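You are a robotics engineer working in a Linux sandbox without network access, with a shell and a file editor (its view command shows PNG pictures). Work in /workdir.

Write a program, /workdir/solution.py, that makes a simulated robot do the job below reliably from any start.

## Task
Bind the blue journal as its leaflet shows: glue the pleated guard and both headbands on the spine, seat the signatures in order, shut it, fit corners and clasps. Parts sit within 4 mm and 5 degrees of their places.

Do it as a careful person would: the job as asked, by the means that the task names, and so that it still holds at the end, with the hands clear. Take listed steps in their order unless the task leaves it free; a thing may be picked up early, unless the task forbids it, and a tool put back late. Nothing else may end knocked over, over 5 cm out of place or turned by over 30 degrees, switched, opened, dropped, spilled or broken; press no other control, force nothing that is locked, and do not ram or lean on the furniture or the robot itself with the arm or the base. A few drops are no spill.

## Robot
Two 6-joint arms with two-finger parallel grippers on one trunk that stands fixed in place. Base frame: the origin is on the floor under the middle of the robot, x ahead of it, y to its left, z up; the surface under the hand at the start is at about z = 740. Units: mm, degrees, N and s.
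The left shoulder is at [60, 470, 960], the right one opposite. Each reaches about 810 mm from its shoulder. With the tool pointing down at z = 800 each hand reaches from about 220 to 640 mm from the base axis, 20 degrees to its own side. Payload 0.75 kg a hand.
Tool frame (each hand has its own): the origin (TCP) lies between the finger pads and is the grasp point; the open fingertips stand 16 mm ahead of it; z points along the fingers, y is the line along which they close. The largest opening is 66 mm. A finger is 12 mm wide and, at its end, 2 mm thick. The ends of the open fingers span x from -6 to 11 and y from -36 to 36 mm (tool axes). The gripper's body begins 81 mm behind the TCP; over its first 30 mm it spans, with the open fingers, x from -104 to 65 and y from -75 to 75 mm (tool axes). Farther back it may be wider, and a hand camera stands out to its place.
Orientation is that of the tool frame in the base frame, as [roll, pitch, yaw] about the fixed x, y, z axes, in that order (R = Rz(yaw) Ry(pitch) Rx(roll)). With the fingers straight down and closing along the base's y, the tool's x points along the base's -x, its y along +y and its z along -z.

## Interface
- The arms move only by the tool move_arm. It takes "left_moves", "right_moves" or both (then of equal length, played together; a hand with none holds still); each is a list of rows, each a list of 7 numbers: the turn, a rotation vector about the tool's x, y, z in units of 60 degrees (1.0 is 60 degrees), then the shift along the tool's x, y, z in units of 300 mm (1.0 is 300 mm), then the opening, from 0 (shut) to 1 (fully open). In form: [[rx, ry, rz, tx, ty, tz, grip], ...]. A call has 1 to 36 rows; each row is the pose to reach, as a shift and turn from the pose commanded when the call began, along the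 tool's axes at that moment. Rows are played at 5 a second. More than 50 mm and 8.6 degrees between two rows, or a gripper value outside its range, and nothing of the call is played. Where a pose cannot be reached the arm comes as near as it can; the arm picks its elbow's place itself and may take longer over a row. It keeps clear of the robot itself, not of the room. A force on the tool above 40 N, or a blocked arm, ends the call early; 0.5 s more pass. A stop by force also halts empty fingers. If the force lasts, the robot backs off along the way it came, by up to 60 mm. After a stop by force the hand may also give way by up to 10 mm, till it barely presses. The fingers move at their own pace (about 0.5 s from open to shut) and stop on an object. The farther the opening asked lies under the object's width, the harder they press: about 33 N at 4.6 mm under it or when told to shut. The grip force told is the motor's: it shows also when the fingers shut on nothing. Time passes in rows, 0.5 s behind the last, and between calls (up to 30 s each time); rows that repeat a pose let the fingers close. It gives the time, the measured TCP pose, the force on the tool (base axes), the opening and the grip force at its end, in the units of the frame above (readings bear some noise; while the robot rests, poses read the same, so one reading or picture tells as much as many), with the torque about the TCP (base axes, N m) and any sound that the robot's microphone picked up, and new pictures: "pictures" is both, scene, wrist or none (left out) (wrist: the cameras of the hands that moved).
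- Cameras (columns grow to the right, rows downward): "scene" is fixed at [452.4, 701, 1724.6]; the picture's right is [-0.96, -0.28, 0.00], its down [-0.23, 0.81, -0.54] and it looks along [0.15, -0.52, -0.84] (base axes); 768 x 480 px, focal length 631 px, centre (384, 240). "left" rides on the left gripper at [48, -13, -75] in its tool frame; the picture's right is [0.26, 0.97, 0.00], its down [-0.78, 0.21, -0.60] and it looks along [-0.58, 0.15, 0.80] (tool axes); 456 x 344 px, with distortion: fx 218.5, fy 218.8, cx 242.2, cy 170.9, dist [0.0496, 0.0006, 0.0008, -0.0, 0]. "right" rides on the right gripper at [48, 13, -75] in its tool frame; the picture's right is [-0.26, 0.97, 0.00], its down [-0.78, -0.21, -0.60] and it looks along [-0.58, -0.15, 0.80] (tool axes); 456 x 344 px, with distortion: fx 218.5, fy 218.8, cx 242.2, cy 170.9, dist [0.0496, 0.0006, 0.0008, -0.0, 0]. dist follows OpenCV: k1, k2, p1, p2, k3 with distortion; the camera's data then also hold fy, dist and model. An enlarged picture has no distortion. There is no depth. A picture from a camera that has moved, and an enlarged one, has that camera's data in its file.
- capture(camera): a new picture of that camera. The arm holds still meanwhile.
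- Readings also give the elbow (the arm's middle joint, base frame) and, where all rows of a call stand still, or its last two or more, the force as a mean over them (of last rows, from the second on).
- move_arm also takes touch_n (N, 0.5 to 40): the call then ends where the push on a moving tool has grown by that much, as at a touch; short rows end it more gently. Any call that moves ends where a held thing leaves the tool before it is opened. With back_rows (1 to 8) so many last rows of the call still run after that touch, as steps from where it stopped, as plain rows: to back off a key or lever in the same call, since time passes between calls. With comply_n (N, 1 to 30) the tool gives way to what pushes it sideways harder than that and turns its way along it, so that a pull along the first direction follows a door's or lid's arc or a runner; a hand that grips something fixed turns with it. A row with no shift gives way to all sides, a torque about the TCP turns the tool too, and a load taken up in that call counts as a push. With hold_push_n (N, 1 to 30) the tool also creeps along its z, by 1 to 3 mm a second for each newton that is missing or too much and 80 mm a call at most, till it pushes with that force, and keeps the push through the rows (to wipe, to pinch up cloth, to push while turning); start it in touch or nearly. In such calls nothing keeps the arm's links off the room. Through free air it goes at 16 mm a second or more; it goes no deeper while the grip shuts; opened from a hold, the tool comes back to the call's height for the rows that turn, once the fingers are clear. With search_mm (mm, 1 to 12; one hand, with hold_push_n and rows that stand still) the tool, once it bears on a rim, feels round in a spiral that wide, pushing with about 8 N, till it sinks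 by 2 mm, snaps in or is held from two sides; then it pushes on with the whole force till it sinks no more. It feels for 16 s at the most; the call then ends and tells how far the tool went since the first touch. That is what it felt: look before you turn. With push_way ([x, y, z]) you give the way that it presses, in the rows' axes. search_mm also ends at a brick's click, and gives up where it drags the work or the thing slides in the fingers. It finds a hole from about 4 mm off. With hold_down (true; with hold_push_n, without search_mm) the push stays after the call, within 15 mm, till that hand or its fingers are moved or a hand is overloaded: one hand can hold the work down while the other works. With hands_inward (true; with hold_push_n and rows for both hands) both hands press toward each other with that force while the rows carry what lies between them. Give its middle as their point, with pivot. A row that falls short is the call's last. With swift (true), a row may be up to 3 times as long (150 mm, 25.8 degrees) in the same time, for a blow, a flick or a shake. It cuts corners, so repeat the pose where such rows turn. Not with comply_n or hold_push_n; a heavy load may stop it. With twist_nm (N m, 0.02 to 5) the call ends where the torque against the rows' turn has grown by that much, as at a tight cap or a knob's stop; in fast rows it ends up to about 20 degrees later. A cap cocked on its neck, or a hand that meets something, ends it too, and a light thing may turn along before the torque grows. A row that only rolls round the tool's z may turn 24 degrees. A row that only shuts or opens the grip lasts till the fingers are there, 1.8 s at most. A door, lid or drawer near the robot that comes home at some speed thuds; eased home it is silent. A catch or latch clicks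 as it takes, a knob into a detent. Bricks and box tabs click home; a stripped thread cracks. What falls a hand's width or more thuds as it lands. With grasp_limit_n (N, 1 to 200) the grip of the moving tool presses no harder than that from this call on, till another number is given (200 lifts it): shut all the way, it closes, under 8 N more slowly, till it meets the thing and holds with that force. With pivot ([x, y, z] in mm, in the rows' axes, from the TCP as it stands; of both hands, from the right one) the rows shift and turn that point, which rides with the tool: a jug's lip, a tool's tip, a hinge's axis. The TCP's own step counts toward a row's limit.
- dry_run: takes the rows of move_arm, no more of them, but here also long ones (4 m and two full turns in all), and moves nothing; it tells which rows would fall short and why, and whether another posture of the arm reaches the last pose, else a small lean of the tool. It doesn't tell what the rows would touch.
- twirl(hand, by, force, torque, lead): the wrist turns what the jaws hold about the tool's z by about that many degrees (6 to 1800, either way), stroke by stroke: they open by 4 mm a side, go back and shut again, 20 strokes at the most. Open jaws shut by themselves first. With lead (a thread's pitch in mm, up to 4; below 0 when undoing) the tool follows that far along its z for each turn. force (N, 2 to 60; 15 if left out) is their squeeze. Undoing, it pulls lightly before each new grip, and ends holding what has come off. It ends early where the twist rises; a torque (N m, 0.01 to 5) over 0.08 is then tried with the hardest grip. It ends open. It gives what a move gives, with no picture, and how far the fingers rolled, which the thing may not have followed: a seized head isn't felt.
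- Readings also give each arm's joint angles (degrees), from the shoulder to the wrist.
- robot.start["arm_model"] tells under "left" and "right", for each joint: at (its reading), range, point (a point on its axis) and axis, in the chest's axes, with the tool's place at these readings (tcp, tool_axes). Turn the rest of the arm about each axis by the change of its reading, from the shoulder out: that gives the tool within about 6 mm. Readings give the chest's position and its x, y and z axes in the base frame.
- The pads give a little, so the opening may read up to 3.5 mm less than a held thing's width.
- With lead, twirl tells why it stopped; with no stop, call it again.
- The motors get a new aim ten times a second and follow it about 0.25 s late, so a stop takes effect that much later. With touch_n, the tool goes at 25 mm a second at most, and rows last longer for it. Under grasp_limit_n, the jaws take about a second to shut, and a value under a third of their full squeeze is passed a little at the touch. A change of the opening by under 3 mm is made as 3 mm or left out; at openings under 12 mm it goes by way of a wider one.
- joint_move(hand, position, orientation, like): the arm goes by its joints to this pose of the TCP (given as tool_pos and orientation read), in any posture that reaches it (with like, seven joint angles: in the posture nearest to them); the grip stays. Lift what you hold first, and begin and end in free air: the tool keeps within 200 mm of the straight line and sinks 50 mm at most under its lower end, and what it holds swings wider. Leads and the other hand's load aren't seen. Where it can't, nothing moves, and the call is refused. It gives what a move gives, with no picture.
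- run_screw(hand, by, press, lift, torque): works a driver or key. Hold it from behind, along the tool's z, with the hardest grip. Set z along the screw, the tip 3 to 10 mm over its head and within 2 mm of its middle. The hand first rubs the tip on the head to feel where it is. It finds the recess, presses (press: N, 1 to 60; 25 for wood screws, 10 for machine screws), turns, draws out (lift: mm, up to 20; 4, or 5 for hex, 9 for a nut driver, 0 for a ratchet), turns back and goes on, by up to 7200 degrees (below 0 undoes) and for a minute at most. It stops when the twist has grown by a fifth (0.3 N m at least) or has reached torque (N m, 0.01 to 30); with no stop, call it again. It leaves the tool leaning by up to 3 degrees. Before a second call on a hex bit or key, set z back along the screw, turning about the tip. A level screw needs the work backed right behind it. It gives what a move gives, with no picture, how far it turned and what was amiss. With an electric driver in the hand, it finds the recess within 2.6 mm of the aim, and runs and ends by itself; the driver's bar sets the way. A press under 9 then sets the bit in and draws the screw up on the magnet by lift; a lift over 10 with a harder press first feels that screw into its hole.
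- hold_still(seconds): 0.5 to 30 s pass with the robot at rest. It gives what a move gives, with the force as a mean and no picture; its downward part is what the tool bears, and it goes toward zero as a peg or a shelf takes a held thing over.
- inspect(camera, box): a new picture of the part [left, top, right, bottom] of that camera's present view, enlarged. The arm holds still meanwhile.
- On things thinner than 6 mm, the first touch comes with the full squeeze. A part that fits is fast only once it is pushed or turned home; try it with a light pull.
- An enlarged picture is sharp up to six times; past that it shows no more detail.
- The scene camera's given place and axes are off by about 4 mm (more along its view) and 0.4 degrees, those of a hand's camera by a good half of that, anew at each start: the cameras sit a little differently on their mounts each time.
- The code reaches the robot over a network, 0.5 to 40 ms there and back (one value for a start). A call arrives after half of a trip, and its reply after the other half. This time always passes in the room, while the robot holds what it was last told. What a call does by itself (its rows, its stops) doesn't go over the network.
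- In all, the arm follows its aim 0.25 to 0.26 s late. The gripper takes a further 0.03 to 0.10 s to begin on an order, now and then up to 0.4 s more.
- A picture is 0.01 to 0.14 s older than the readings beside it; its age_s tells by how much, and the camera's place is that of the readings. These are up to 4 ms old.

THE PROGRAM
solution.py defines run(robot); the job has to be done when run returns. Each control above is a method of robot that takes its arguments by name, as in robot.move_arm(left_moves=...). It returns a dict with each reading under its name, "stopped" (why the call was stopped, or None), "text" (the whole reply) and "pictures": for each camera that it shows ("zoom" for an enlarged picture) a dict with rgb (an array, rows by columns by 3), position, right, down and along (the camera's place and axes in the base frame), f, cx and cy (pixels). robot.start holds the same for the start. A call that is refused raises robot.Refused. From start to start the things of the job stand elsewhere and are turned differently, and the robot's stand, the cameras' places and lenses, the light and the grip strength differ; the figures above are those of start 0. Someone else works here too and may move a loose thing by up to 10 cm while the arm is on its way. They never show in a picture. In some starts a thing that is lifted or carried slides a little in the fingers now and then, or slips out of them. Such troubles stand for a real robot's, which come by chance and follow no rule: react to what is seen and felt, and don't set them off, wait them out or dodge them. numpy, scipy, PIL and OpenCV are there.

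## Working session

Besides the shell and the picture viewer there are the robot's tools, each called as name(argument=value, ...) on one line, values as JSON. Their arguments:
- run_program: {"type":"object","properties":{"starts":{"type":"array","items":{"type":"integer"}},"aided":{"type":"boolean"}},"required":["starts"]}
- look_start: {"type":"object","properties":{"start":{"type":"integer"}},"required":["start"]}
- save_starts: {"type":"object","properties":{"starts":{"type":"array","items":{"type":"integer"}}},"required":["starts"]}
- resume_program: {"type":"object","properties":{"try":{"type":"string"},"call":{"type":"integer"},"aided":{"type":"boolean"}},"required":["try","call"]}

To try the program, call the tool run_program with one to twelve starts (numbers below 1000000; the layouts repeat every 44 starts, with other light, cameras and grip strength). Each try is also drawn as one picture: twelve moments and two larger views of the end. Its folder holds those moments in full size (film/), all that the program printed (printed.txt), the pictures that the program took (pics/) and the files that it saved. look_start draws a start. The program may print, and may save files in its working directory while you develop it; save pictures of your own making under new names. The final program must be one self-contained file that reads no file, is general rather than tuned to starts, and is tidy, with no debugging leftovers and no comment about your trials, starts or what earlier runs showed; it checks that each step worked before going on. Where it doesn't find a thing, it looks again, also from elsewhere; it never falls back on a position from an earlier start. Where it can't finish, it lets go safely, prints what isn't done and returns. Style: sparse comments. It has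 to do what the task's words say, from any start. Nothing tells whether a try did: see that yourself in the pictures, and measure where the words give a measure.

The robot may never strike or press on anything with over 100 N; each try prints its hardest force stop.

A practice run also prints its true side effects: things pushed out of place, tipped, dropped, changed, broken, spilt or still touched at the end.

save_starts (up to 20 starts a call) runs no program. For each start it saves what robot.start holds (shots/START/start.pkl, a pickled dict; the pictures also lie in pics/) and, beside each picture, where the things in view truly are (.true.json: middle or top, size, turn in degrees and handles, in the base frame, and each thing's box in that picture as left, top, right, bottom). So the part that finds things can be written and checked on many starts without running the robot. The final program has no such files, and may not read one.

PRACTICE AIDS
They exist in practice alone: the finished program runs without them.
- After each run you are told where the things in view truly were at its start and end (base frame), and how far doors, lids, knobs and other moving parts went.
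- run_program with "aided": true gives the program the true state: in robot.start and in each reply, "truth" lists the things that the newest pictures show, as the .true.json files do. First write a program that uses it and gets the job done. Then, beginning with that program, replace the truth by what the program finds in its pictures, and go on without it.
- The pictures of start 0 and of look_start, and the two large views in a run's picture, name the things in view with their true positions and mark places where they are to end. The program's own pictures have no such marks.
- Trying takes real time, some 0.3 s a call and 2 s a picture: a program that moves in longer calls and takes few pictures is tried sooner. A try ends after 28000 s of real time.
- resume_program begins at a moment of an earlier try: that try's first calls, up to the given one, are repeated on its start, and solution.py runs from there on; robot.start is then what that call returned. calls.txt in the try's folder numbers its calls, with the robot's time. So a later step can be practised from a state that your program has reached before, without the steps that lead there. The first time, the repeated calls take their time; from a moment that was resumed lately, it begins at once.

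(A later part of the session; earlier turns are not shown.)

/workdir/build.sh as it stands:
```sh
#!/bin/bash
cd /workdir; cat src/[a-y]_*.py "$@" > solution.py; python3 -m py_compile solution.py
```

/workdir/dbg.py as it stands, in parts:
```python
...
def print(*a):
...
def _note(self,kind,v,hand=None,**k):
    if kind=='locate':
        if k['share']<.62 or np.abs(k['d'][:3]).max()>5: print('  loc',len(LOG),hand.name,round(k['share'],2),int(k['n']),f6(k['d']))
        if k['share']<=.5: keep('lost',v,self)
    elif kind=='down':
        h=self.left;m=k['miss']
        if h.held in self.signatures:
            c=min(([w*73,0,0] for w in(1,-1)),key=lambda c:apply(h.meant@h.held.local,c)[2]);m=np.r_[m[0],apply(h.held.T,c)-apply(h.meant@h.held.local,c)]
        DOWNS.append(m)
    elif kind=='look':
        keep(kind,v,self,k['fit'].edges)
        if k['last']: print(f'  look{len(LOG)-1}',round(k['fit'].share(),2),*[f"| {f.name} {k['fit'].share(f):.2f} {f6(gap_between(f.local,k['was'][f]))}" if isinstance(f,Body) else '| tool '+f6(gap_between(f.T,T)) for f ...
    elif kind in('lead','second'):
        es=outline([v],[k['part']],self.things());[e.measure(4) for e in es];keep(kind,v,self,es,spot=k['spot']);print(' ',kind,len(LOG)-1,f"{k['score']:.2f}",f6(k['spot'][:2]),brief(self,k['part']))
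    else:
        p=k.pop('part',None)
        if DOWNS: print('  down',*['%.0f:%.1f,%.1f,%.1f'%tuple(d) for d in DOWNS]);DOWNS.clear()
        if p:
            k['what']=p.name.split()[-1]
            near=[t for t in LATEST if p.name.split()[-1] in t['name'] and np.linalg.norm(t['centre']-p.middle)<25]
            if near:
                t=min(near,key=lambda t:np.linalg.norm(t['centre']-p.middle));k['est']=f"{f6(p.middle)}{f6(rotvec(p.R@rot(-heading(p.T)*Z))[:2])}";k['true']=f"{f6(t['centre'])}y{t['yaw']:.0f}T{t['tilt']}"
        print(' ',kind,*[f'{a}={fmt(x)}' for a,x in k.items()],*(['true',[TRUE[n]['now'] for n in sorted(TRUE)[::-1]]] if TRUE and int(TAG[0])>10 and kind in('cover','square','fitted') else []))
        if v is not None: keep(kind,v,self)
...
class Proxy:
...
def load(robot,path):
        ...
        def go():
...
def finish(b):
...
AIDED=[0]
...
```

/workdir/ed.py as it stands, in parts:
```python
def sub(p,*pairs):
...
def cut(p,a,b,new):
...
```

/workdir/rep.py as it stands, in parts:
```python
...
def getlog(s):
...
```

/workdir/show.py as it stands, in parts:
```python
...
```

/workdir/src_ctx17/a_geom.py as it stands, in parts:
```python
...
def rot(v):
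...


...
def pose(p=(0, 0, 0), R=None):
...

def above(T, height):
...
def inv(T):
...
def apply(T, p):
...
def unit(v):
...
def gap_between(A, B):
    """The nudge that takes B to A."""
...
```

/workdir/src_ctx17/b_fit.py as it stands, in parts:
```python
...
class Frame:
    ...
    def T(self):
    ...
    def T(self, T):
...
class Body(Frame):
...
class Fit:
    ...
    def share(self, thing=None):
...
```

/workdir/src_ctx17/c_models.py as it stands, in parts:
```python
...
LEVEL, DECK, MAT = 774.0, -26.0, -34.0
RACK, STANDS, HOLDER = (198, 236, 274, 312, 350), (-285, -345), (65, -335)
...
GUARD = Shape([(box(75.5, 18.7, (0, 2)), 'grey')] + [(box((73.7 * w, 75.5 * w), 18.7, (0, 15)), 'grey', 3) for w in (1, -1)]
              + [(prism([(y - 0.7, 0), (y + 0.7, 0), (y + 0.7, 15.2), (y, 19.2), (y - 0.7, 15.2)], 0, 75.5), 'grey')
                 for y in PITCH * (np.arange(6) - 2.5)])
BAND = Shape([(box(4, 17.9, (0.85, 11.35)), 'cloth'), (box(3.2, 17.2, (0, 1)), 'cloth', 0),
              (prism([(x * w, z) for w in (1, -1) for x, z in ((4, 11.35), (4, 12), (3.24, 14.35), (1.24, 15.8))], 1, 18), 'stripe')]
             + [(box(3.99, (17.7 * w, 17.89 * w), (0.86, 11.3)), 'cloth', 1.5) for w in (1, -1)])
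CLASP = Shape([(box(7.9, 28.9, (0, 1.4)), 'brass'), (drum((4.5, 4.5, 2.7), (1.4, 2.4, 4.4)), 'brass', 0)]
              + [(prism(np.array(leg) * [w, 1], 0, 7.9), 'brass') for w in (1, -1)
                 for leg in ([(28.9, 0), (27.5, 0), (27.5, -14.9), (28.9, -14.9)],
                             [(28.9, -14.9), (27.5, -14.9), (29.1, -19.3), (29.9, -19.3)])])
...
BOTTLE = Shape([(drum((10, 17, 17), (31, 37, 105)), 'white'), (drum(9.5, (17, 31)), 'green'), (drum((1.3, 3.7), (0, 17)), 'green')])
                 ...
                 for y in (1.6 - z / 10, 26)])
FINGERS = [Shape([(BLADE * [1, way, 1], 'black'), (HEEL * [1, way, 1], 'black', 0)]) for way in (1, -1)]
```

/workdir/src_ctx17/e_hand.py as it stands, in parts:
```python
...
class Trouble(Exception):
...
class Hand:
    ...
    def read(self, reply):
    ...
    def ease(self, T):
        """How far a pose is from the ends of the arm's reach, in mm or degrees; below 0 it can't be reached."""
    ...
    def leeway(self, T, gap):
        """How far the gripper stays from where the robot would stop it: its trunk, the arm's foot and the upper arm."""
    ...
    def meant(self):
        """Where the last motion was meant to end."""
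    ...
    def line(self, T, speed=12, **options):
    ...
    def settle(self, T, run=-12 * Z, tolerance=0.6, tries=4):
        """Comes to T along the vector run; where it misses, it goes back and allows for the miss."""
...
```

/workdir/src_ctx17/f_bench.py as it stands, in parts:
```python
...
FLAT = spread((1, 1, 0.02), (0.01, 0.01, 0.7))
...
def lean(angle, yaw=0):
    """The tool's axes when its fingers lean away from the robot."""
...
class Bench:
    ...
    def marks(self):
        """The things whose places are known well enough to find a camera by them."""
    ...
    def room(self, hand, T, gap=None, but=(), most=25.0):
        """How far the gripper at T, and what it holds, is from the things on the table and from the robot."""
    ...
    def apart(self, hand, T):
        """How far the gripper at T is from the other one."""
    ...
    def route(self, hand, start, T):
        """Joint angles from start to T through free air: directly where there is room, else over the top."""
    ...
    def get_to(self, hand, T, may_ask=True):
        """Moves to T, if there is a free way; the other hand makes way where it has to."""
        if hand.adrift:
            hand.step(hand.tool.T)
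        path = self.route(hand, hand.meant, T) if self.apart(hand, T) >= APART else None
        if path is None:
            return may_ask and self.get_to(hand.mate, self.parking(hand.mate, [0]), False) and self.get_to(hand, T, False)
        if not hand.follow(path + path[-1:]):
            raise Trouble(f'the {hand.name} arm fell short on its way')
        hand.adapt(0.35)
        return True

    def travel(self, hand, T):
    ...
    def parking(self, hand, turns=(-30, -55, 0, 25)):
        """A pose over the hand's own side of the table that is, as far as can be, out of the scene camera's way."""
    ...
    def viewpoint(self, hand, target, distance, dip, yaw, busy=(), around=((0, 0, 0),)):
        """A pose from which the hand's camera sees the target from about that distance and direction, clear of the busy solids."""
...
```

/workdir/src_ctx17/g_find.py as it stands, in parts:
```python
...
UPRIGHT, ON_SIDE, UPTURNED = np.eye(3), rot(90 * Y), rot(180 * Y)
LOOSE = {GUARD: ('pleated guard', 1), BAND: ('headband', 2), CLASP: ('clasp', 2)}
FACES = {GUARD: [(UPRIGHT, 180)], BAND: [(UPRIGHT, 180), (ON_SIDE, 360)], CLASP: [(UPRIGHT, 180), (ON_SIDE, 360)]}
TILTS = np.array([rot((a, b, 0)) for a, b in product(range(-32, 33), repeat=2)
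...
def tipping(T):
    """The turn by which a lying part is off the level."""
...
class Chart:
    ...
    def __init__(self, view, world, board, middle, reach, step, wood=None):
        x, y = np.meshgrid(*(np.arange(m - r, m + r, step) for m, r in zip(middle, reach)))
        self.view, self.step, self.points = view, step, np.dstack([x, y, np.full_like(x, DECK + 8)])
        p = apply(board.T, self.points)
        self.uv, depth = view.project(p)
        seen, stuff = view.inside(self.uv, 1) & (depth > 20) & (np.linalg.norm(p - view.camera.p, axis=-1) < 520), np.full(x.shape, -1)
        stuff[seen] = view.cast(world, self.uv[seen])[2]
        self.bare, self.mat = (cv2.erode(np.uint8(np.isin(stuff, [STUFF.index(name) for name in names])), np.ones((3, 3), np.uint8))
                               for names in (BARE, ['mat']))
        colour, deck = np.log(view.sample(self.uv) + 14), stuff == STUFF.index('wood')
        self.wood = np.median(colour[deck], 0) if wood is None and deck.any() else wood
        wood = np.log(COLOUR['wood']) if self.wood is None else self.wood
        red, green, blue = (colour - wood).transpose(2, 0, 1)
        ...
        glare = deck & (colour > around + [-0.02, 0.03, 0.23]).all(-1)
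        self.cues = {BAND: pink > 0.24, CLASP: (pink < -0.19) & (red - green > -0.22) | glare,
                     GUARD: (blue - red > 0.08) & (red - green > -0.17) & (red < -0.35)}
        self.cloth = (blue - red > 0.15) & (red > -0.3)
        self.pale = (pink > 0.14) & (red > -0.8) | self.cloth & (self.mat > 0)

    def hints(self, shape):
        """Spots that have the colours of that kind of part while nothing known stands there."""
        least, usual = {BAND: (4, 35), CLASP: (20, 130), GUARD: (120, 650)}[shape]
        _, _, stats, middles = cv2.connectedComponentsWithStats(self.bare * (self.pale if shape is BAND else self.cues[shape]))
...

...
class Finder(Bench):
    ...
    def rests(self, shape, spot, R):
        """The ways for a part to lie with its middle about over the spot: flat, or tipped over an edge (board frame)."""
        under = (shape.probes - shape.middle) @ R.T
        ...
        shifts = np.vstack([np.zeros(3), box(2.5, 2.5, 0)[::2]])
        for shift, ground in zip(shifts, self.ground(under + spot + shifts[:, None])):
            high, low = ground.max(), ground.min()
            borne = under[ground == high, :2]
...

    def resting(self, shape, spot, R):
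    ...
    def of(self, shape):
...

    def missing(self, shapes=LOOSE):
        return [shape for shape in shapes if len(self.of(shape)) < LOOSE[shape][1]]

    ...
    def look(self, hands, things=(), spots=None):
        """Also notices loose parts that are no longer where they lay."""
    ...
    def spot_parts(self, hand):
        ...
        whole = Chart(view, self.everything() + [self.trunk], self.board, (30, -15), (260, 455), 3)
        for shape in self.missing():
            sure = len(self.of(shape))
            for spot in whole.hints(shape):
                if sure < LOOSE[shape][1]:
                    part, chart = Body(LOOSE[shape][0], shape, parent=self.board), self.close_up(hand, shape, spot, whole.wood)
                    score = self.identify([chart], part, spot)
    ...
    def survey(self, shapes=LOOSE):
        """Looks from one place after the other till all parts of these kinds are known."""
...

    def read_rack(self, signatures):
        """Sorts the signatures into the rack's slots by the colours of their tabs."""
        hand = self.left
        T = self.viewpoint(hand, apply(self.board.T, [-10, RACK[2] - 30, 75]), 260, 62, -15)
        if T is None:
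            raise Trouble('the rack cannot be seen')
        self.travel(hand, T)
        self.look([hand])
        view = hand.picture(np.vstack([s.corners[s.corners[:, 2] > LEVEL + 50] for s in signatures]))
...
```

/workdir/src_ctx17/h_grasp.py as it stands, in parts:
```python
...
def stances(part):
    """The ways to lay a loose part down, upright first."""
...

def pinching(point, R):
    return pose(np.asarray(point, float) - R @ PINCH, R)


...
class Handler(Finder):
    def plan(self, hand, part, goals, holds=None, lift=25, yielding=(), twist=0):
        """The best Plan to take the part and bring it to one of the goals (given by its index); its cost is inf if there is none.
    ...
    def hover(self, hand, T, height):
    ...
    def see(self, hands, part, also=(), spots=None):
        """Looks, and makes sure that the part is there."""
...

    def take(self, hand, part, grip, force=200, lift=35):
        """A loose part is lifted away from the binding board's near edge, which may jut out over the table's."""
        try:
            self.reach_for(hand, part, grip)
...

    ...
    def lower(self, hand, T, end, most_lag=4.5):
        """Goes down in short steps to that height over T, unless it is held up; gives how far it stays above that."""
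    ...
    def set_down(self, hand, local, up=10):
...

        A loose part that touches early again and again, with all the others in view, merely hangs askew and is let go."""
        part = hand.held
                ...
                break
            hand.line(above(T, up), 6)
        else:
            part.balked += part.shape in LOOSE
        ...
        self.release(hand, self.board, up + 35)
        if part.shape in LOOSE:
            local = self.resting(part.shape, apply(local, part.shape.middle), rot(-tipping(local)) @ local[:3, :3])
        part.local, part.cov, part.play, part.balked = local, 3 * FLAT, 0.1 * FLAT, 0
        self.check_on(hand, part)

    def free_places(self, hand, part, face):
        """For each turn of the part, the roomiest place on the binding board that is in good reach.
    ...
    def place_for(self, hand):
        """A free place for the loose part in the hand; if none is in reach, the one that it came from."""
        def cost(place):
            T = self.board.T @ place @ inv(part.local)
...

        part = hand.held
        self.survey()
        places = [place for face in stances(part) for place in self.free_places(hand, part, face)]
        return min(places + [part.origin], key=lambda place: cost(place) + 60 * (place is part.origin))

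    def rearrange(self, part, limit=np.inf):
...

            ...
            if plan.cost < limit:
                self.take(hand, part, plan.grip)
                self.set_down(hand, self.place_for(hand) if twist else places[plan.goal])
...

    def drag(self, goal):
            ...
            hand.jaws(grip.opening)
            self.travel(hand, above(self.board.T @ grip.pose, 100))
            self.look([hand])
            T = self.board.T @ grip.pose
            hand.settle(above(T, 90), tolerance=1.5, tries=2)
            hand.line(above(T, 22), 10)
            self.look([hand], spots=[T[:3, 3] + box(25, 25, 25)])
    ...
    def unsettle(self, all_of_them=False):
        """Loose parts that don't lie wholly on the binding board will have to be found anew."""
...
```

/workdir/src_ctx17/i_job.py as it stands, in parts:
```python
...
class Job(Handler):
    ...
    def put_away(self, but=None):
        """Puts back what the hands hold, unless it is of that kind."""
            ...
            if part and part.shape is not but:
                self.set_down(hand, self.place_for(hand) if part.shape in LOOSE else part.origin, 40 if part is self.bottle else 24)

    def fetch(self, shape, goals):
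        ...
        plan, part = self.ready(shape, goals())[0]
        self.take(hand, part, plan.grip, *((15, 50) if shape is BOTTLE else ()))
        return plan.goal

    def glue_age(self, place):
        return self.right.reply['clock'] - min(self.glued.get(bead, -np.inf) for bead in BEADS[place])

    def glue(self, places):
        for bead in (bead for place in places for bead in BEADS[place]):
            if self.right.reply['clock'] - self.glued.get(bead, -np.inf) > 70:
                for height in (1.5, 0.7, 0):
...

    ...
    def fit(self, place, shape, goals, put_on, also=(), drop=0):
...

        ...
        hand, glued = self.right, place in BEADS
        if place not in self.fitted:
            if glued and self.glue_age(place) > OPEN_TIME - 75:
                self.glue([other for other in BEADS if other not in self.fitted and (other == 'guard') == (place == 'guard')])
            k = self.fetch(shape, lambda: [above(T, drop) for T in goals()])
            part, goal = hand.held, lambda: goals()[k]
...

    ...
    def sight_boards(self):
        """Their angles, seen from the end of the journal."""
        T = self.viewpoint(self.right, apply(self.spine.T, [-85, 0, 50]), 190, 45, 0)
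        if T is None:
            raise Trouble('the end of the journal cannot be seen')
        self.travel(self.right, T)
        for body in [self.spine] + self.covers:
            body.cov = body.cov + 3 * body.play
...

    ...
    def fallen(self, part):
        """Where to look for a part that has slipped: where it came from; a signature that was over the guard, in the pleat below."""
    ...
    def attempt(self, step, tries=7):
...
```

```bash
cd /workdir && cat rep.py; cat ed.py; ./lg 1221 '' 200 | sed -n 1,60p | tail -32; ./lg 1204 'bottle' 220 | sed -n 1,20p
```

```text
# offline replay of logged views
import pickle,glob,sys,time
exec(open('/workdir/dev.py').read())
def getlog(s):
    d=s if '/' in str(s) else sorted(glob.glob(f'/workdir/runs/*_start{s}'))[-1]
    return pickle.load(open(d+'/log.pkl','rb'))
def getview(l):
    p=l['pic'];return View(dict(rgb=cv2.imdecode(p['jpg'],1),f=p['f'],cx=p['cx'],cy=p['cy']),Frame(l['cam']))
SH={'table':TABLE,'binding board':BOARD,'case':SPINE,'front board':FRONT,'back board':BACK,'corner':CORNER,'glue bottle':BOTTLE,'pleated guard':GUARD,'headband':BAND,'clasp':CLASP,'arm':LIMB,**{f'{c} signature':s for c,s in SIGNATURES.items()}}
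def getbench(l,skip=()):
    b=object.__new__(Job);W=[];nf=0;npalm=0
    for n,T in l['world']:
        if n=='finger': s=FINGERS[nf%2];nf+=1
        elif n=='palm': s=palm_shape((1,-1)[npalm]);npalm+=1
        else: s=SH[n]
        if n not in skip: W.append(Body(n,s,T))
    b.table,b.board,b.spine=W[:3];b.covers=W[3:5];b.everything=lambda:W;b.parts=[];b.W=W
    for x in W[2:]: x.attach(b.board)
    return b
def brief(b,p):
    T=inv(b.board.T)@p.T
    return f"{np.round(apply(T,p.shape.middle),1)} y{np.degrees(np.arctan2(T[1,1],T[0,1]))%180:.0f} T{np.degrees(np.arccos(min(T[2,2],1))):.0f}"
def overlay(v,edges):
    im=cv2.resize(v.rgb,None,fx=1.5,fy=1.5,interpolation=cv2.INTER_CUBIC);S=1.5
    for e in edges:
        if e.view is v:
            for (a,b),w in zip(v.project(e.points())[0],e.match(1.0)[1]): cv2.circle(im,(int(((a+.5)*S-.5)*16),int(((b+.5)*S-.5)*16)),16,(0,255,0) if w>.5 else (255,0,255),-1,cv2.LINE_AA,4)
    return im
def sub(p,*pairs):
    p='/workdir/src/'+p.replace('.py','')+'.py' if '/' not in p else p
    s=open(p).read()
    for a,b in pairs:
        assert s.count(a)==1,(p,a,s.count(a))
        s=s.replace(a,b)
    open(p,'w').write(s)
def cut(p,a,b,new):
    p='/workdir/src/'+p.replace('.py','')+'.py' if '/' not in p else p
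    s=open(p).read();i=s.index(a);j=s.index(b,i) if b else len(s)
    open(p,'w').write(s[:i]+new+s[j:])
  opened [0.1 -0.3 -1.3 0 0.1 0]
  look22 0.77 | tool [-0.2 0.1 0.5 0 -0.4 -0.1] | pleated guard 0.77 [0.2 -2.1 0 0 0 0]
  plan what=headband n=194
  plan what=headband n=0
  plan what=clasp n=50 cost=1.97 awk=1.81 slants=[10.0 10.0] at=[0 0 -6.0] open=66
  parts clasp [-95.5 -200.3 -14.2] y95 T0; headband [129.3 -311.8 -20.1] y44 T23; headband [12.3 -327.5 -18.1] y130 T0; pleated guard [-19.8 -222.1 -16.4] y180 T0; clasp [-145.5 -200.3 -14.2] y85 T0;
== 2 laying out guard and headbands call 84 clock 110 cpu 25
  look23 0.75 | tool [-0.3 0 -0.2 0 -0.2 0]
  look25 0.79 | tool [0.1 0.6 0.8 -0.1 0.1 -0.1]
  down 9:0,0.6,0.1 6:-0.9,-0.6,-0.3 3:-1.9,-1.5,-1.0 0:0.4,1.4,0.4
  lower miss=[0.4 1.4 0.4 0.1 -0.3 0]
  >> 102 move_arm stopped in row 9 (right hand): the force on the tool passed its limit at 40 N
  at check:761 < play:880 < follow:810 < get_to:1109 < get_to:1108 < travel:1115
Trouble: the right arm was stopped: stopped in row 9 (right hand): the force on the tool passed its limit at 40 N
  opened [0.5 8.0 2.3 0.4 -0.7 0.2]
  find what=binding board share=0.62 p=[440.6 103.1 774.1] yaw=1.43
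  find what=case share=0.84 p=[438.6 118.3 774.1] yaw=-0.54
== 2 laying out guard and headbands call 120 clock 156 cpu 30
  look27 0.64 | tool [-1.2 2.6 -3.0 -0.1 0.5 0]
  look29 0.67 | tool [0.1 0.3 -0.2 -0.3 1.5 -0.2]
  GONE share=0.03 n=145.79 what=guard est=[426.3 -119.4 757.5][0 -0.1] true=[429.0 -100.0 761.0]y179T2
  down 10:1.5,0.3,1.3 7:0.5,-0.6,-0.1 5:0.6,-0.3,0.5 2:0.1,-1.1,-0.3 0:-0.3,-1.1,-0.7
  lower miss=[-0.3 -1.1 -0.7 -0.2 -0.1 0.1]
  look30 0.64 | tool [-1.7 2.0 -1.9 0.1 0.3 -0.1]
  look32 0.67 | tool [2.1 1.3 -1.2 -0.4 0.4 -0.2]
  down 10:-2.1,0,-0.5 7:-2.9,0,-1.2 5:-2.9,0.3,-0.5 2:-0.1,0.1,2.1 0:0.7,-0.2,4.1
  lower miss=[0.7 -0.2 4.1 0 -0.5 -0.3]
  drag miss=[-1.1 -0.4 0 0 0 0.2] p=[363.9 -0.4 774.0]
  opened [0.2 0.2 0.4 0.2 0 0.6]
  opened [0.4 0.2 0.2 0 -0.1 0.3]
  look33 0.78 | tool [-2.7 -0.4 1.8 0.1 -0.2 0.1]
  lead 34 00 [-30.3 -195.3] pleated guard [-31.2 -192.3 -16.2] y178 T0
  plan what=glue bottle n=3747 cost=3.03 awk=1.75 slants=[20.0 20.0] at=[0 0 70.0] open=54
  look54 0.71 | tool [-0.2 1.0 0.1 -0.3 -0.2 0.1] | glue bottle 0.72 [-0.2 -0.4 -0.3 -0.3 -0.2 0]
  look56 0.71 | tool [-0.1 -0.1 -0.5 0.1 0 0] | glue bottle 0.72 [-0.1 -0.1 0.4 0.1 -0.1 -0.2]
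  take end=[-0.1 -0.3 1.7 0 0.1 0] gap=32.40 what=bottle est=[501.4 -391.7 812.8][-0.2 -0.3] true=[500.0 -393.0 813.0]y-90T1
  look60 0.8 | tool [0.3 0 0.2 0 0 0] | tool [-3.4 1.5 -2.5 0.4 0.4 -0.3] | glue bottle 0.71 [-0.4 -1.0 0.4 0.7 0 -0.4] | case 0.86 [0 -0.2 0 0 0 0]
  look64 0.79 | tool [0.1 -0.3 -0.3 0 -0.1 0] | tool [0.1 -0.2 0.1 0 0 0] | glue bottle 0.69 [0.1 -0.1 0 0 0 -0.2] | case 0.86 [-0.1 -0.1 0 0 0 0]
  bring miss=[0.4 0.4 -0.5 -0.1 0 0.1] what=bottle est=[365.3 -49.5 833.5][0.1 0] true=[364.0 -51.0 834.0]y-120T0
  look70 0.82 | tool [-0.1 0 -0.2 0.1 0.1 -0.1] | tool [0.4 -0.3 0.8 -0.1 -0.1 0] | glue bottle 0.66 [0.2 0.1 0.2 -0.1 0.1 0] | case 0.89 [0.2 0.1 0 0 0 -0.1]
  look75 0.8 | tool [0.1 -0.4 -0.1 0 0 0] | tool [0 -0.2 -0.2 0 0 0] | glue bottle 0.71 [0 0.1 -0.1 -0.1 0 0] | case 0.86 [-0.1 -0.1 0 0 0 0.1]
  look79 0.79 | tool [0.2 0.1 -0.3 0 0 -0.1] | tool [-0.2 -0.1 0 0 0 0] | glue bottle 0.67 [1.4 0.2 2.4 -0.2 0.2 0] | case 0.86 [0 -0.3 0 0 0 0]
  bring miss=[0.3 -0.3 -0.4 0.1 0 0.1] what=bottle est=[365.5 -65.2 833.4][-0.1 0] true=[364.0 -67.0 830.0]y-126T0
  STRAYED what=glue bottle was=0.21 now=0.65
  look85 0.79 | tool [-0.2 0.1 0.1 0 0.1 0] | tool [0.7 -0.5 -0.1 0.1 -0.1 0.1] | glue bottle 0.65 [21.9 1.5 -9.1 -1.0 18.6 0.7] | case 0.84 [0.4 0.1 0 0 0 0]
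  look90 0.76 | tool [0.1 -0.6 0.1 0.1 0 0] | tool [-0.4 -0.7 -0.3 0 -0.1 0] | glue bottle 0.68 [0.3 0 0.7 0.1 -0.2 0] | case 0.81 [-0.2 -0.5 0 0 0 -0.1]
  look94 0.76 | tool [0.1 -0.2 -0.4 0 0 0] | tool [0 -0.2 0 0 0 0] | glue bottle 0.64 [-0.1 -0.1 0.4 0 -0.2 0] | case 0.82 [0 -0.1 0 0 0 0]
  bring miss=[-0.1 0.2 -0.5 0 -0.1 -0.1] what=bottle est=[366.1 -66.3 832.7][0 0.1] true=[365.0 -67.0 833.0]y-173T0
  look100 0.75 | tool [-0.3 -0.4 0.6 0 0.1 -0.1] | tool [-0.5 -0.1 1.3 0 -0.2 -0.1] | glue bottle 0.68 [0.2 0 0.2 0.1 0 0.2] | case 0.81 [0.2 0.1 0 0 0 0]
  look103 0.71 | tool [0.2 0.3 0.4 -0.2 0.1 0] | glue bottle 0.66 [-0.2 0 -0.4 0.1 -0.3 0]
  lower miss=[1.4 4.9 1.9 0.5 -0.6 0.1] what=bottle est=[501.0 -393.6 809.1][-17.2 4.3] true=[497.0 -405.0 817.0]y-94T51
  look105 0.48 | tool [0.3 0.3 0.9 -0.3 -0.2 0] | glue bottle 05 [-2.1 0.1 0 0 0 0]
```

```bash
cd /workdir && cat > t101.py <<'E'
import os,types
os.chdir('/tmp')
exec(open('/workdir/dev.py').read()); exec(open('/workdir/dbg.py').read()); print=_print
rb=types.SimpleNamespace(start={},Refused=Exception)
b=load(rb,'079_start1221/ck_2_84.pkl')
L,R=b.hands
print(b.board.p,L.meant.round(2),R.meant.round(2),L.adrift)
TR=b.board.T@pinching((-95, STANDS[1], 5), lean(0));TL=above(b.board.T@pinching((-42, RACK[-1], -8), rot(-2 * X) @ lean(0)),100)
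L.gap=24
R.tool.T=TR
print(b.apart(L,TL),b.room(L,TL),b.room(L,L.meant),L.ease(TL),L.ease(L.meant),L.leeway(L.meant,24),b.route(L,L.meant,TL) is not None)
print(b.apart(L,L.meant))
E
python3 t101.py; sed -n 84,104p runs/079_start1221/calls.txt | cut -c1-220
```

```text
[444.16 171.06 774.01] [[ -0.01  -1.     0.   422.7 ]
 [ -0.89   0.01  -0.45 -19.78]
 [  0.45  -0.01  -0.89 808.74]
 [  0.     0.     0.     1.  ]] [[  -1.      0.      0.    329.75]
 [   0.      1.     -0.   -469.89]
 [  -0.     -0.     -1.   1020.23]
 [   0.      0.      0.      1.  ]] False
72 18.81121574332792 22.279486455696016 89.19304300136798 27.832169029736235 178.67789752946854 False
70.4290879724186
84 109.6 s inspect
85 115.2 s move_arm
86 118.6 s move_arm
87 118.6 s inspect
88 120.1 s move_arm
89 120.8 s joint_move
90 121.6 s joint_move
91 123.7 s move_arm
92 123.7 s inspect
93 123.8 s inspect
94 125.3 s move_arm
95 126.1 s joint_move
96 126.8 s joint_move
97 127.5 s joint_move
98 128.2 s joint_move
99 129.0 s joint_move
100 130.9 s move_arm
101 132.2 s move_arm
102 135.3 s move_arm
103 135.3 s inspect
104 136.1 s joint_move
```

```bash
cd /workdir && ./lg 1190 '' 200 | grep -n -B8 -A10 -m1 Trouble; sed -n 338,356p runs/079_start1190/calls.txt; ./lg 1190 '^  T ' 120; grep -h "Trouble: .*slipped" runs/0[5-7]*/log.txt runs/0[5-7]*/printed.txt | sort | uniq -c; ls -d runs/0[5-7]* | wc -l
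```

```text
89-  fitted share=0.70 mm=0.93 degrees=0.51 what=guard est=[386.8 0.5 783.8][0.1 -0.2] true=[389.0 -1.0 783.0]y-90T0
90-== 4 a headband call 334 clock 420 cpu 69
91-  plan what=glue bottle n=927 cost=7.38 awk=5.48 slants=[45.0 31.6] at=[0 0 70.0] open=54
92-  look99 0.71 | tool [-0.3 0.1 -1.0 0.2 -0.1 0] | glue bottle 0.72 [0.3 -1.2 0 0 0 0]
93-  look101 0.74 | tool [0.2 0 -0.4 0.1 0.1 0] | glue bottle 0.75 [0.1 0.1 0 0 0 0]
94-  take end=[0.3 0 1.0 0 0 -0.1] gap=32.20 what=bottle est=[451.3 -336.4 812.8][0 0] true=[453.0 -337.0 813.0]y-90T0
95-  >> 352 move_arm stopped in row 14 (right hand): the held thing left the tool
96-  at check:759 < play:880 < follow:810 < get_to:1109 < travel:1115 < approach:1612
97:Trouble: the glue bottle slipped from the fingers
98-  opened [0.3 -0.4 0.1 0.1 0 -0.1]
99-  find what=binding board share=0.77 p=[387.4 -0.3 774.0] yaw=-0.10
100-  find what=case share=0.81 p=[387.3 -0.1 774.1] yaw=-0.16
101-== 4 a headband call 369 clock 473 cpu 76
102-  plan what=glue bottle n=923 cost=7.44 awk=5.52 slants=[45.0 31.6] at=[0 0 70.0] open=54
103-  look104 0.61 | tool [0.6 0.2 -0.5 0.2 -0.1 0.1] | glue bottle 0.22 [10.2 1.9 0 -0.1 -2.9 -2.4]
104-  at see:1533 < reach_for:1567 < take:1546 < fetch:1950 < lay_bead:1973 < glue:1960
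105-Trouble: the glue bottle is not where it was
106-  find what=binding board share=0.77 p=[387.3 -0.2 774.0] yaw=-0.10
107-  find what=case share=0.81 p=[387.4 -0.1 774.1] yaw=-0.16
338 432.4 s inspect
339 432.7 s inspect
340 434.6 s move_arm
341 435.7 s move_arm
342 436.4 s joint_move
343 436.5 s inspect
344 436.7 s inspect
345 438.6 s move_arm
346 439.3 s joint_move
347 440.1 s joint_move
348 440.8 s joint_move
349 443.4 s move_arm
350 445.7 s move_arm
351 449.4 s move_arm
352 453.7 s move_arm
353 453.7 s inspect
354 454.5 s joint_move
355 455.2 s joint_move
356 456.1 s move_arm
  T pleated guard [503.0, 15.0, 783.0] -90.0 0 
  T striped headband [643.0, -283.0, 748.0] 175.0 0 
  T striped headband [510.0, -235.0, 756.0] 59.0 0 
  T red tabbed signature [493.0, 288.0, 800.0] -90.0 0 
  T yellow tabbed signature [493.0, 212.0, 800.0] -90.0 0 
  T green tabbed signature [496.0, 366.0, 800.0] -90.0 2 
  T blue tabbed signature [493.0, 250.0, 800.0] -90.0 0 
  T purple tabbed signature [493.0, 324.0, 800.0] -90.0 3 
  T brass corner [442.0, -271.0, 776.0] -90.0 0 
  T brass corner [373.0, -271.0, 776.0] 90.0 0 
  T brass corner [442.0, -331.0, 776.0] -90.0 0 
  T brass corner [373.0, -331.0, 776.0] 90.0 0 
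  T brass clasp [407.0, -186.0, 760.0] -86.0 0 
  T brass clasp [357.0, -186.0, 760.0] -95.0 0 
  T case front board [503.0, 93.0, 772.0] None None 0
  T case back board [502.0, -65.0, 772.0] None None 0
      3 Trouble: the clasp slipped from the fingers
      1 Trouble: the glue bottle slipped from the fingers
      3 Trouble: the green signature slipped from the fingers
      1 Trouble: the pleated guard slipped from the fingers
      2 Trouble: the purple signature slipped from the fingers
      5 Trouble: the red signature slipped from the fingers
      3 Trouble: the yellow signature slipped from the fingers
166
```

```bash
cd /workdir && cat > e26.py <<'E'
from ed import *
sub('f_bench',("""            return may_ask and self.get_to(hand.mate, self.parking(hand.mate, [0]), False) and self.get_to(hand, T, False)
""","""            mate = hand.mate
            if not may_ask or (mate.grip == 0 and not mate.held):
                return False
            return self.get_to(mate, self.parking(mate, [0]), False) and self.get_to(hand, T, False)
"""),
("the other hand makes way where it has to.","the other hand makes way where it has to, unless it holds the binding board."))
sub('h_grasp',("""            self.travel(hand, above(self.board.T @ grip.pose, 100))
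            self.look([hand])
""","""            self.travel(hand, above(self.board.T @ grip.pose, 100))
        for hand, grip in grips.items():
            self.travel(hand, above(self.board.T @ grip.pose, 100))
            self.look([hand])
"""))
cut('h_grasp','''        A loose part that touches early again''','''            hand.line(above(T, up), 6)
        else:''','''        The bottle first goes back the way it came, unless it has shifted in the fingers.
        A loose part that touches early again and again, with all the others in view, merely hangs askew and is let go."""
        part, snug = hand.held, hand.held.shape is BOTTLE
        target = lambda: self.board.T @ local @ inv(part.local)
        for tries, aside in enumerate((0, 0, -2, 2) if snug else [0]):
            self.travel(hand, self.hover(hand, target(), up + 25))
            known = len(self.parts)
            self.see([hand], part)
            if len(self.parts) < known:
                raise Trouble('something has been moved')
            T = pose(aside * unit(np.cross(target()[:3, 1], Z))) @ target()
            if snug and not tries and np.abs(gap_between(self.board.T @ part.taken, T)).max() < 3:
                T = self.board.T @ part.taken
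            hand.settle(above(T, up), tolerance=0.9)
            if self.lower(hand, T, -2, 2.5 if snug else 4.5) < 6 + 4 * part.balked:
                break
''')
cut('h_grasp','''        """A free place for the loose part in the hand''','''        def cost(place):''','''        """Where to put the part in the hand: a loose one on a free place, if one is in reach; else where it came from."""
''')
sub('h_grasp',("""        self.survey()
        places = [place for face in stances(part) for place in self.free_places(hand, part, face)]
        return min(places + [part.origin], key=lambda place: cost(place) + 60 * (place is part.origin))
""","""        if part.shape is BOTTLE:
            places = [part.origin @ pose(R=rot(yaw * Z)) for yaw in range(15, 360, 15)]
            return min(places + [part.origin], key=lambda place: cost(place) - 12 * (place is part.origin))
        if part.shape not in LOOSE:
            return part.origin
        self.survey()
        places = [place for face in stances(part) for place in self.free_places(hand, part, face)]
        return min(places + [part.origin], key=lambda place: cost(place) + 60 * (place is part.origin))
"""))
sub('i_job',("self.place_for(hand) if part.shape in LOOSE else part.origin, 40","self.place_for(hand), 40"))
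E
python3 e26.py; sed -n 36,46p src/g_find.py; python3 - <<'E'
exec(open('/workdir/rep.py').read())
L=getlog(1190)
print([l['name'] for l in L[100:]])
E
python3 show.py 1190 '^10[2-6]:' 3
```

```text
    reach = carry(part.p - part.middle)
    return reach @ cov @ reach.T


class Chart:
    """A view laid out on a level grid over the binding board, to tell parts by their colours."""

    def __init__(self, view, world, board, middle, reach, step, wood=None):
        x, y = np.meshgrid(*(np.arange(m - r, m + r, step) for m, r in zip(middle, reach)))
        self.view, self.step, self.points = view, step, np.dstack([x, y, np.full_like(x, DECK + 8)])
        p = apply(board.T, self.points)
['100:4:look', '101:4:look', '102:4:trouble', '103:4:look', '104:4:look', '105:4:trouble', '106:4:look', '107:4:look', '108:4:trouble', '109:4:look', '110:4:look', '111:4:trouble', '112:4:look', '113:4:look', '114:4:trouble', '115:4:look', '116:4:look', '117:4:trouble', '118:4:look', '119:4:look', '120:4:trouble', '121:4:look', '122:4:look', '123:4:look', '124:4:look', '125:4:look', '126:4:look', '127:4:end']
/workdir/runs/079_start1190 5
```

View /workdir/v/m.png

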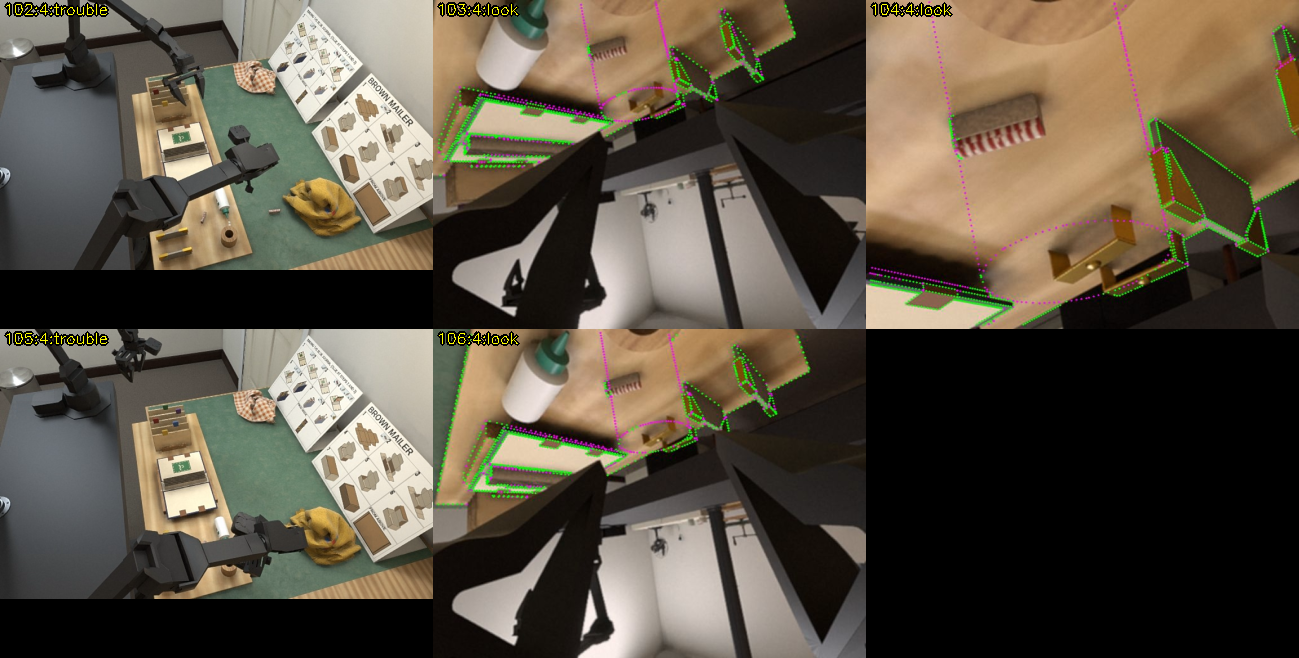

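```bash
cd /workdir && grep -n "LOOSE\[" src/*.py | cut -c1-150; grep -n "missing(" src/*.py | cut -c1-150; cat > e27.py <<'E'
from ed import *
sub('g_find',
("LOOSE = {GUARD: ('pleated guard', 1), BAND: ('headband', 2), CLASP: ('clasp', 2)}\n",
 "LOOSE = (GUARD, BAND, CLASP)\nKINDS = {GUARD: ('pleated guard', 1), BAND: ('headband', 2), CLASP: ('clasp', 2), BOTTLE: ('glue bottle', 1)}\n"),
("CLASP: [(UPRIGHT, 180), (ON_SIDE, 360)]}","CLASP: [(UPRIGHT, 180), (ON_SIDE, 360)],\n         BOTTLE: [(ON_SIDE, 360)]}"),
("""        self.cues = {BAND: pink > 0.24, CLASP: (pink < -0.19) & (red - green > -0.22) | glare,
                     GUARD: (blue - red > 0.08) & (red - green > -0.17) & (red < -0.35)}
        self.cloth = (blue - red > 0.15) & (red > -0.3)
""","""        self.cloth = (blue - red > 0.15) & (red > -0.3)
        self.cues = {BAND: pink > 0.24, CLASP: (pink < -0.19) & (red - green > -0.22) | glare,
                     GUARD: (blue - red > 0.08) & (red - green > -0.17) & (red < -0.35), BOTTLE: self.cloth}
"""),
("GUARD: (120, 650)}","GUARD: (120, 650), BOTTLE: (80, 330)}"),
("< LOOSE[shape][1]]","< KINDS[shape][1]]"),
("for shape in self.missing():","for shape in self.missing(KINDS):"),
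("if sure < LOOSE[shape][1]:","if sure < KINDS[shape][1]:"),
("Body(LOOSE[shape][0]","Body(KINDS[shape][0]"),
("def missing(self, shapes=LOOSE)","def missing(self, shapes)"),
("""        for shift, ground in zip(shifts, self.ground(under + spot + shifts[:, None])):
""","""        grounds = list(zip(shifts, self.ground(under + spot + shifts[:, None])))
        if grounds[0][1].min() < 0:
            grounds.append((shifts[0], np.minimum(grounds[0][1], DECK)))
        for shift, ground in grounds:
"""),
("over the spot: flat, or tipped over an edge (board frame).","over the spot (board frame): flat, tipped over an edge, or partly under the case."),
("""        T = self.viewpoint(hand, apply(self.board.T, [-10, RACK[2] - 30, 75]), 260, 62, -15)
        if T is None:
            raise Trouble('the rack cannot be seen')
        self.travel(hand, T)
""","""        self.face(hand, 'the rack', apply(self.board.T, [-10, RACK[2] - 30, 75]), 260, 62, -15)
"""),
("""    def read_rack(self""","""    def face(self, hand, name, *view):
        T = self.viewpoint(hand, *view)
        if T is None:
            raise Trouble(f'{name} cannot be seen')
        self.travel(hand, T)

    def read_rack(self"""))
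sub('h_grasp',
("""        if part.shape in LOOSE:
            local = self.resting(part.shape, apply(local, part.shape.middle), rot(-tipping(local)) @ local[:3, :3])
        part.local, part.cov, part.play, part.balked = local, 3 * FLAT, 0.1 * FLAT, 0
""","""        part.local, part.cov, part.play, part.balked = part.origin, 3 * FLAT, 0.1 * FLAT, 0
        if part.shape in LOOSE:
            part.local = self.resting(part.shape, apply(local, part.shape.middle), rot(-tipping(local)) @ local[:3, :3])
"""),
("""            places = [part.origin @ pose(R=rot(yaw * Z)) for yaw in range(15, 360, 15)]
            return min(places + [part.origin], key""","""            return min([part.origin] + spun(part.origin)[1:], key"""),
("""def pinching(point, R):""","""def spun(T):
    \"\"\"The poses that are all the same to the round bottle.\"\"\"
    return [T @ pose(R=rot(yaw * Z)) for yaw in range(0, 360, 15)]


def pinching(point, R):"""),
("""    def take(self, hand, part, grip, force=200, lift=35):
        \"\"\"A loose part is lifted away from the binding board's near edge, which may jut out over the table's.\"\"\"
""","""    def take(self, hand, part, grip):
        \"\"\"A loose part is lifted away from the binding board's near edge, which may jut out over the table's.\"\"\"
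        force, lift = (15, 50) if part.shape is BOTTLE else (200, 35)
"""))
sub('i_job',
("LOOSE[shape][0]","KINDS[shape][0]"),
("self.take(hand, part, plan.grip, *((15, 50) if shape is BOTTLE else ()))","self.take(hand, part, plan.grip)"),
("""        T = self.viewpoint(self.right, apply(self.spine.T, [-85, 0, 50]), 190, 45, 0)
        if T is None:
            raise Trouble('the end of the journal cannot be seen')
        self.travel(self.right, T)
""","""        self.face(self.right, 'the end of the journal', apply(self.spine.T, [-85, 0, 50]), 190, 45, 0)
"""),
("""    def glue_age(self""","""    def mind_bottle(self):
        \"\"\"Where in doubt, looks whether the glue bottle is in its holder; one that has fallen is put back there.\"\"\"
        hand, bottle = self.right, self.bottle
        if bottle is hand.held or (bottle in self.marks() and bottle.R[2, 2] > 0.9):
            return
        self.parts = [part for part in self.parts if part.shape is not BOTTLE] + [bottle]
        self.fallen(bottle)
        self.put_away()
        self.face(hand, "the bottle's holder", bottle.middle, 240, 50, 0)
        if self.look([hand], [bottle]).share(bottle) > 0.4:
            bottle.cov = bottle.seating[0]
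            return
        self.parts.remove(bottle)
        self.unsettle(True)
        self.survey(KINDS)
        if self.missing([BOTTLE]):
            raise Trouble('the glue bottle is not to be found')
        self.bottle, = self.of(BOTTLE)
        self.bottle.origin, self.bottle.seating = bottle.origin, bottle.seating
        grip = self.plan(hand, self.bottle, spun(self.board.T @ bottle.origin), lift=50).grip
        if grip is None:
            raise Trouble('there is no way to take the glue bottle')
        self.take(hand, self.bottle, grip)
        self.put_away()

    def glue_age(self"""),
("""        if place not in self.fitted:
            if glued and""","""        if place not in self.fitted:
            if glued:
                self.mind_bottle()
            if glued and"""))
E
python3 e27.py; python3 final.py
cat > x.py <<'E'
def run(robot):
    AIDED[0]=1; FIRST[0]=4; LAST[0]=5
    finish(load(robot,'079_start1190/ck_4_369.pkl'))
E
./build.sh dbg.py x.py
```

```text
src/g_find.py:191:        return [shape for shape in shapes if len(self.of(shape)) < LOOSE[shape][1]]
src/g_find.py:228:                if sure < LOOSE[shape][1]:
src/g_find.py:229:                    part, chart = Body(LOOSE[shape][0], shape, parent=self.board), self.close_up(hand, shape, spot, whole.wood)
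src/i_job.py:79:            raise Trouble(f'a {LOOSE[shape][0]} was not to be found')
src/g_find.py:190:    def missing(self, shapes=LOOSE):
src/g_find.py:225:        for shape in self.missing():
src/g_find.py:238:            if known or score < 0.4 or not self.missing([part.shape]):
src/g_find.py:261:            T = self.viewpoint(hand, apply(self.board.T, [*spot, DECK + 10]), distance, dip, yaw) if self.missing(shapes) else None
src/i_job.py:76:        for shape in self.missing(shapes):
2362 lines, longest 148
```

resume_program(try="079_start1190", call=369, aided=true)

```text
start 1190: the program ran to its end; ended at 591 s after 124 calls; force stops 0; side effects: none; picture: runs/080_start1190/film.png
truly, at the start (base frame, mm): pleated guard middle [336.0, -61.0, 757.0], turned -177.0 degrees; striped headband middle [630.0, -282.0, 754.0], turned 166.0 degrees; striped headband middle [510.0, -234.0, 756.0], turned 59.0 degrees; red tabbed signature middle [492.0, 289.0, 800.0], turned -90.0 degrees; yellow tabbed signature middle [492.0, 213.0, 800.0], turned -90.0 degrees; green tabbed signature middle [492.0, 365.0, 800.0], turned -90.0 degrees; blue tabbed signature middle [492.0, 251.0, 800.0], turned -90.0 degrees; purple tabbed signature middle [492.0, 327.0, 800.0], turned -90.0 degrees; brass corner middle [441.0, -270.0, 776.0], turned -90.0 degrees; brass corner middle [373.0, -270.0, 776.0], turned 90.0 degrees; brass corner middle [441.0, -330.0, 776.0], turned -90.0 degrees; brass corner middle [373.0, -330.0, 776.0], turned 90.0 degrees; brass clasp middle [407.0, -185.0, 760.0], turned -86.0 degrees; brass clasp middle [357.0, -185.0, 760.0], turned -95.0 degrees; case front board middle [502.0, 94.0, 772.0], turned to -0.0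 degrees (shut 90.0, open 0.0); case back board middle [502.0, -64.0, 772.0], turned to -0.0 degrees (shut 90.0, open 0.0)
truly, at the end (base frame, mm): pleated guard middle [502.0, 15.0, 783.0], turned -90.0 degrees; striped headband middle [642.0, -283.0, 748.0], turned 170.0 degrees; striped headband middle [510.0, -234.0, 756.0], turned 59.0 degrees; red tabbed signature middle [492.0, 289.0, 800.0], turned -90.0 degrees; yellow tabbed signature middle [492.0, 213.0, 800.0], turned -90.0 degrees; green tabbed signature middle [493.0, 363.0, 800.0], turned -90.0 degrees; blue tabbed signature middle [492.0, 251.0, 800.0], turned -90.0 degrees; purple tabbed signature middle [492.0, 324.0, 800.0], turned -90.0 degrees; brass corner middle [441.0, -270.0, 776.0], turned -90.0 degrees; brass corner middle [372.0, -270.0, 776.0], turned 90.0 degrees; brass corner middle [441.0, -330.0, 776.0], turned -90.0 degrees; brass corner middle [372.0, -330.0, 776.0], turned 90.0 degrees; brass clasp middle [407.0, -185.0, 760.0], turned -86.0 degrees; brass clasp middle [357.0, -185.0, 760.0], turned -95.0 degrees; case front board middle [502.0, 94.0, 772.0], turned to -0.0 degrees (shut 90.0, open 0.0); case back board middle [502.0, -64.0, 772.0], turned to -0.0 degrees (shut 90.0, open 0.0)
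truly, parts that move: case front board turns from 90 (shut) to 0 (open) degrees: -0 at the start, -0 to -0 on the way, -0 at the end; case back board turns from 90 (shut) to 0 (open) degrees: -0 at the start, -0 to -0 on the way, -0 at the end
Not done: a headband; a headband
```

```bash
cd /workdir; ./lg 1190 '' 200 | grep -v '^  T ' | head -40
```

```text
== 4 a headband call 369 clock 475 cpu 1
  at face:1427 < mind_bottle:1984 < fit:2057 < fit_band:2134
Trouble: the bottle's holder cannot be seen
  find what=binding board share=0.77 p=[387.3 -0.2 774.0] yaw=09
  find what=case share=0.81 p=[387.3 -0.1 774.1] yaw=-0.16
== 4 a headband call 379 clock 481 cpu 4
  at face:1427 < mind_bottle:1984 < fit:2057 < fit_band:2134
Trouble: the bottle's holder cannot be seen
  find what=binding board share=0.77 p=[387.4 -0.2 774.0] yaw=-0.10
  find what=case share=0.81 p=[387.4 -0.1 774.1] yaw=-0.17
== 4 a headband call 391 clock 490 cpu 7
  at face:1427 < mind_bottle:1984 < fit:2057 < fit_band:2134
Trouble: the bottle's holder cannot be seen
  find what=binding board share=0.77 p=[387.5 -0.2 774.0] yaw=-0.11
  find what=case share=0.81 p=[387.5 -0.1 774.1] yaw=-0.17
== 4 a headband call 402 clock 499 cpu 11
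  at face:1427 < mind_bottle:1984 < fit:2057 < fit_band:2134
Trouble: the bottle's holder cannot be seen
  find what=binding board share=0.77 p=[387.6 -0.2 774.0] yaw=-0.10
  find what=case share=0.81 p=[387.6 -0.2 774.1] yaw=-0.17
== 4 a headband call 412 clock 506 cpu 14
  at face:1427 < mind_bottle:1984 < fit:2057 < fit_band:2134
Trouble: the bottle's holder cannot be seen
  find what=binding board share=0.77 p=[387.7 -0.3 774.0] yaw=-0.11
  find what=case share=0.81 p=[387.7 -0.2 774.1] yaw=-0.17
== 4 a headband call 423 clock 515 cpu 18
  at face:1427 < mind_bottle:1984 < fit:2057 < fit_band:2134
Trouble: the bottle's holder cannot be seen
  find what=binding board share=0.77 p=[387.8 -0.3 774.0] yaw=-0.11
  find what=case share=0.82 p=[387.8 -0.2 774.1] yaw=-0.17
== 4 a headband call 433 clock 522 cpu 21
  at face:1427 < mind_bottle:1984 < fit:2057 < fit_band:2134
Trouble: the bottle's holder cannot be seen
  find what=binding board share=0.77 p=[387.9 -0.3 774.0] yaw=-0.11
  find what=case share=0.81 p=[388.0 -0.3 774.1] yaw=-0.18
  look7 0.8 | tool [1.6 0 -1.3 -0.1 0 0]
  look9 0.81 | tool [0.3 0 -0.6 0 0 0]
  down 10:0,0.1,0.7 7:0.1,0.0,0.3 5:0,0.1,0.4 2:0.1,0.1,-0.1 0:0.4,0.4,0.1
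  lower miss=[0.4 0.4 0.1 -0.1 0 0.1]
  look10 0.75 | tool [0.6 -0.2 0.2 0.1 0 0]
```

```bash
cd /workdir && cat > e28.py <<'E'
from ed import *
sub('i_job',
("bottle.middle, 240, 50, 0)","bottle.middle + 50 * Z, 240, 50, 0)"),
("""            if glued:
                self.mind_bottle()
""",""),
("""    def glue(self, places):
""","""    def glue(self, places):
        self.mind_bottle()
"""),
("""    def glue_age(self""","""    def stow_bottle(self):
        if not self.attempt(self.mind_bottle, 3):
            self.flaws.append('the glue bottle is not back in its holder')

    def glue_age(self"""),
("""for way in (1, -1)]
        steps += [(f'the {colour}""","""for way in (1, -1)] + [('putting the glue bottle back', self.stow_bottle)]
        steps += [(f'the {colour}"""))
E
python3 e28.py; python3 final.py; sed -i 's/int(TAG\[0\])>10/int(TAG[0])>11/' dbg.py
cat > x.py <<'E'
def run(robot):
    AIDED[0]=1; FIRST[0]=4; LAST[0]=6
    finish(load(robot,'079_start1190/ck_4_369.pkl'))
E
./build.sh dbg.py x.py
```

```text
2365 lines, longest 148
```

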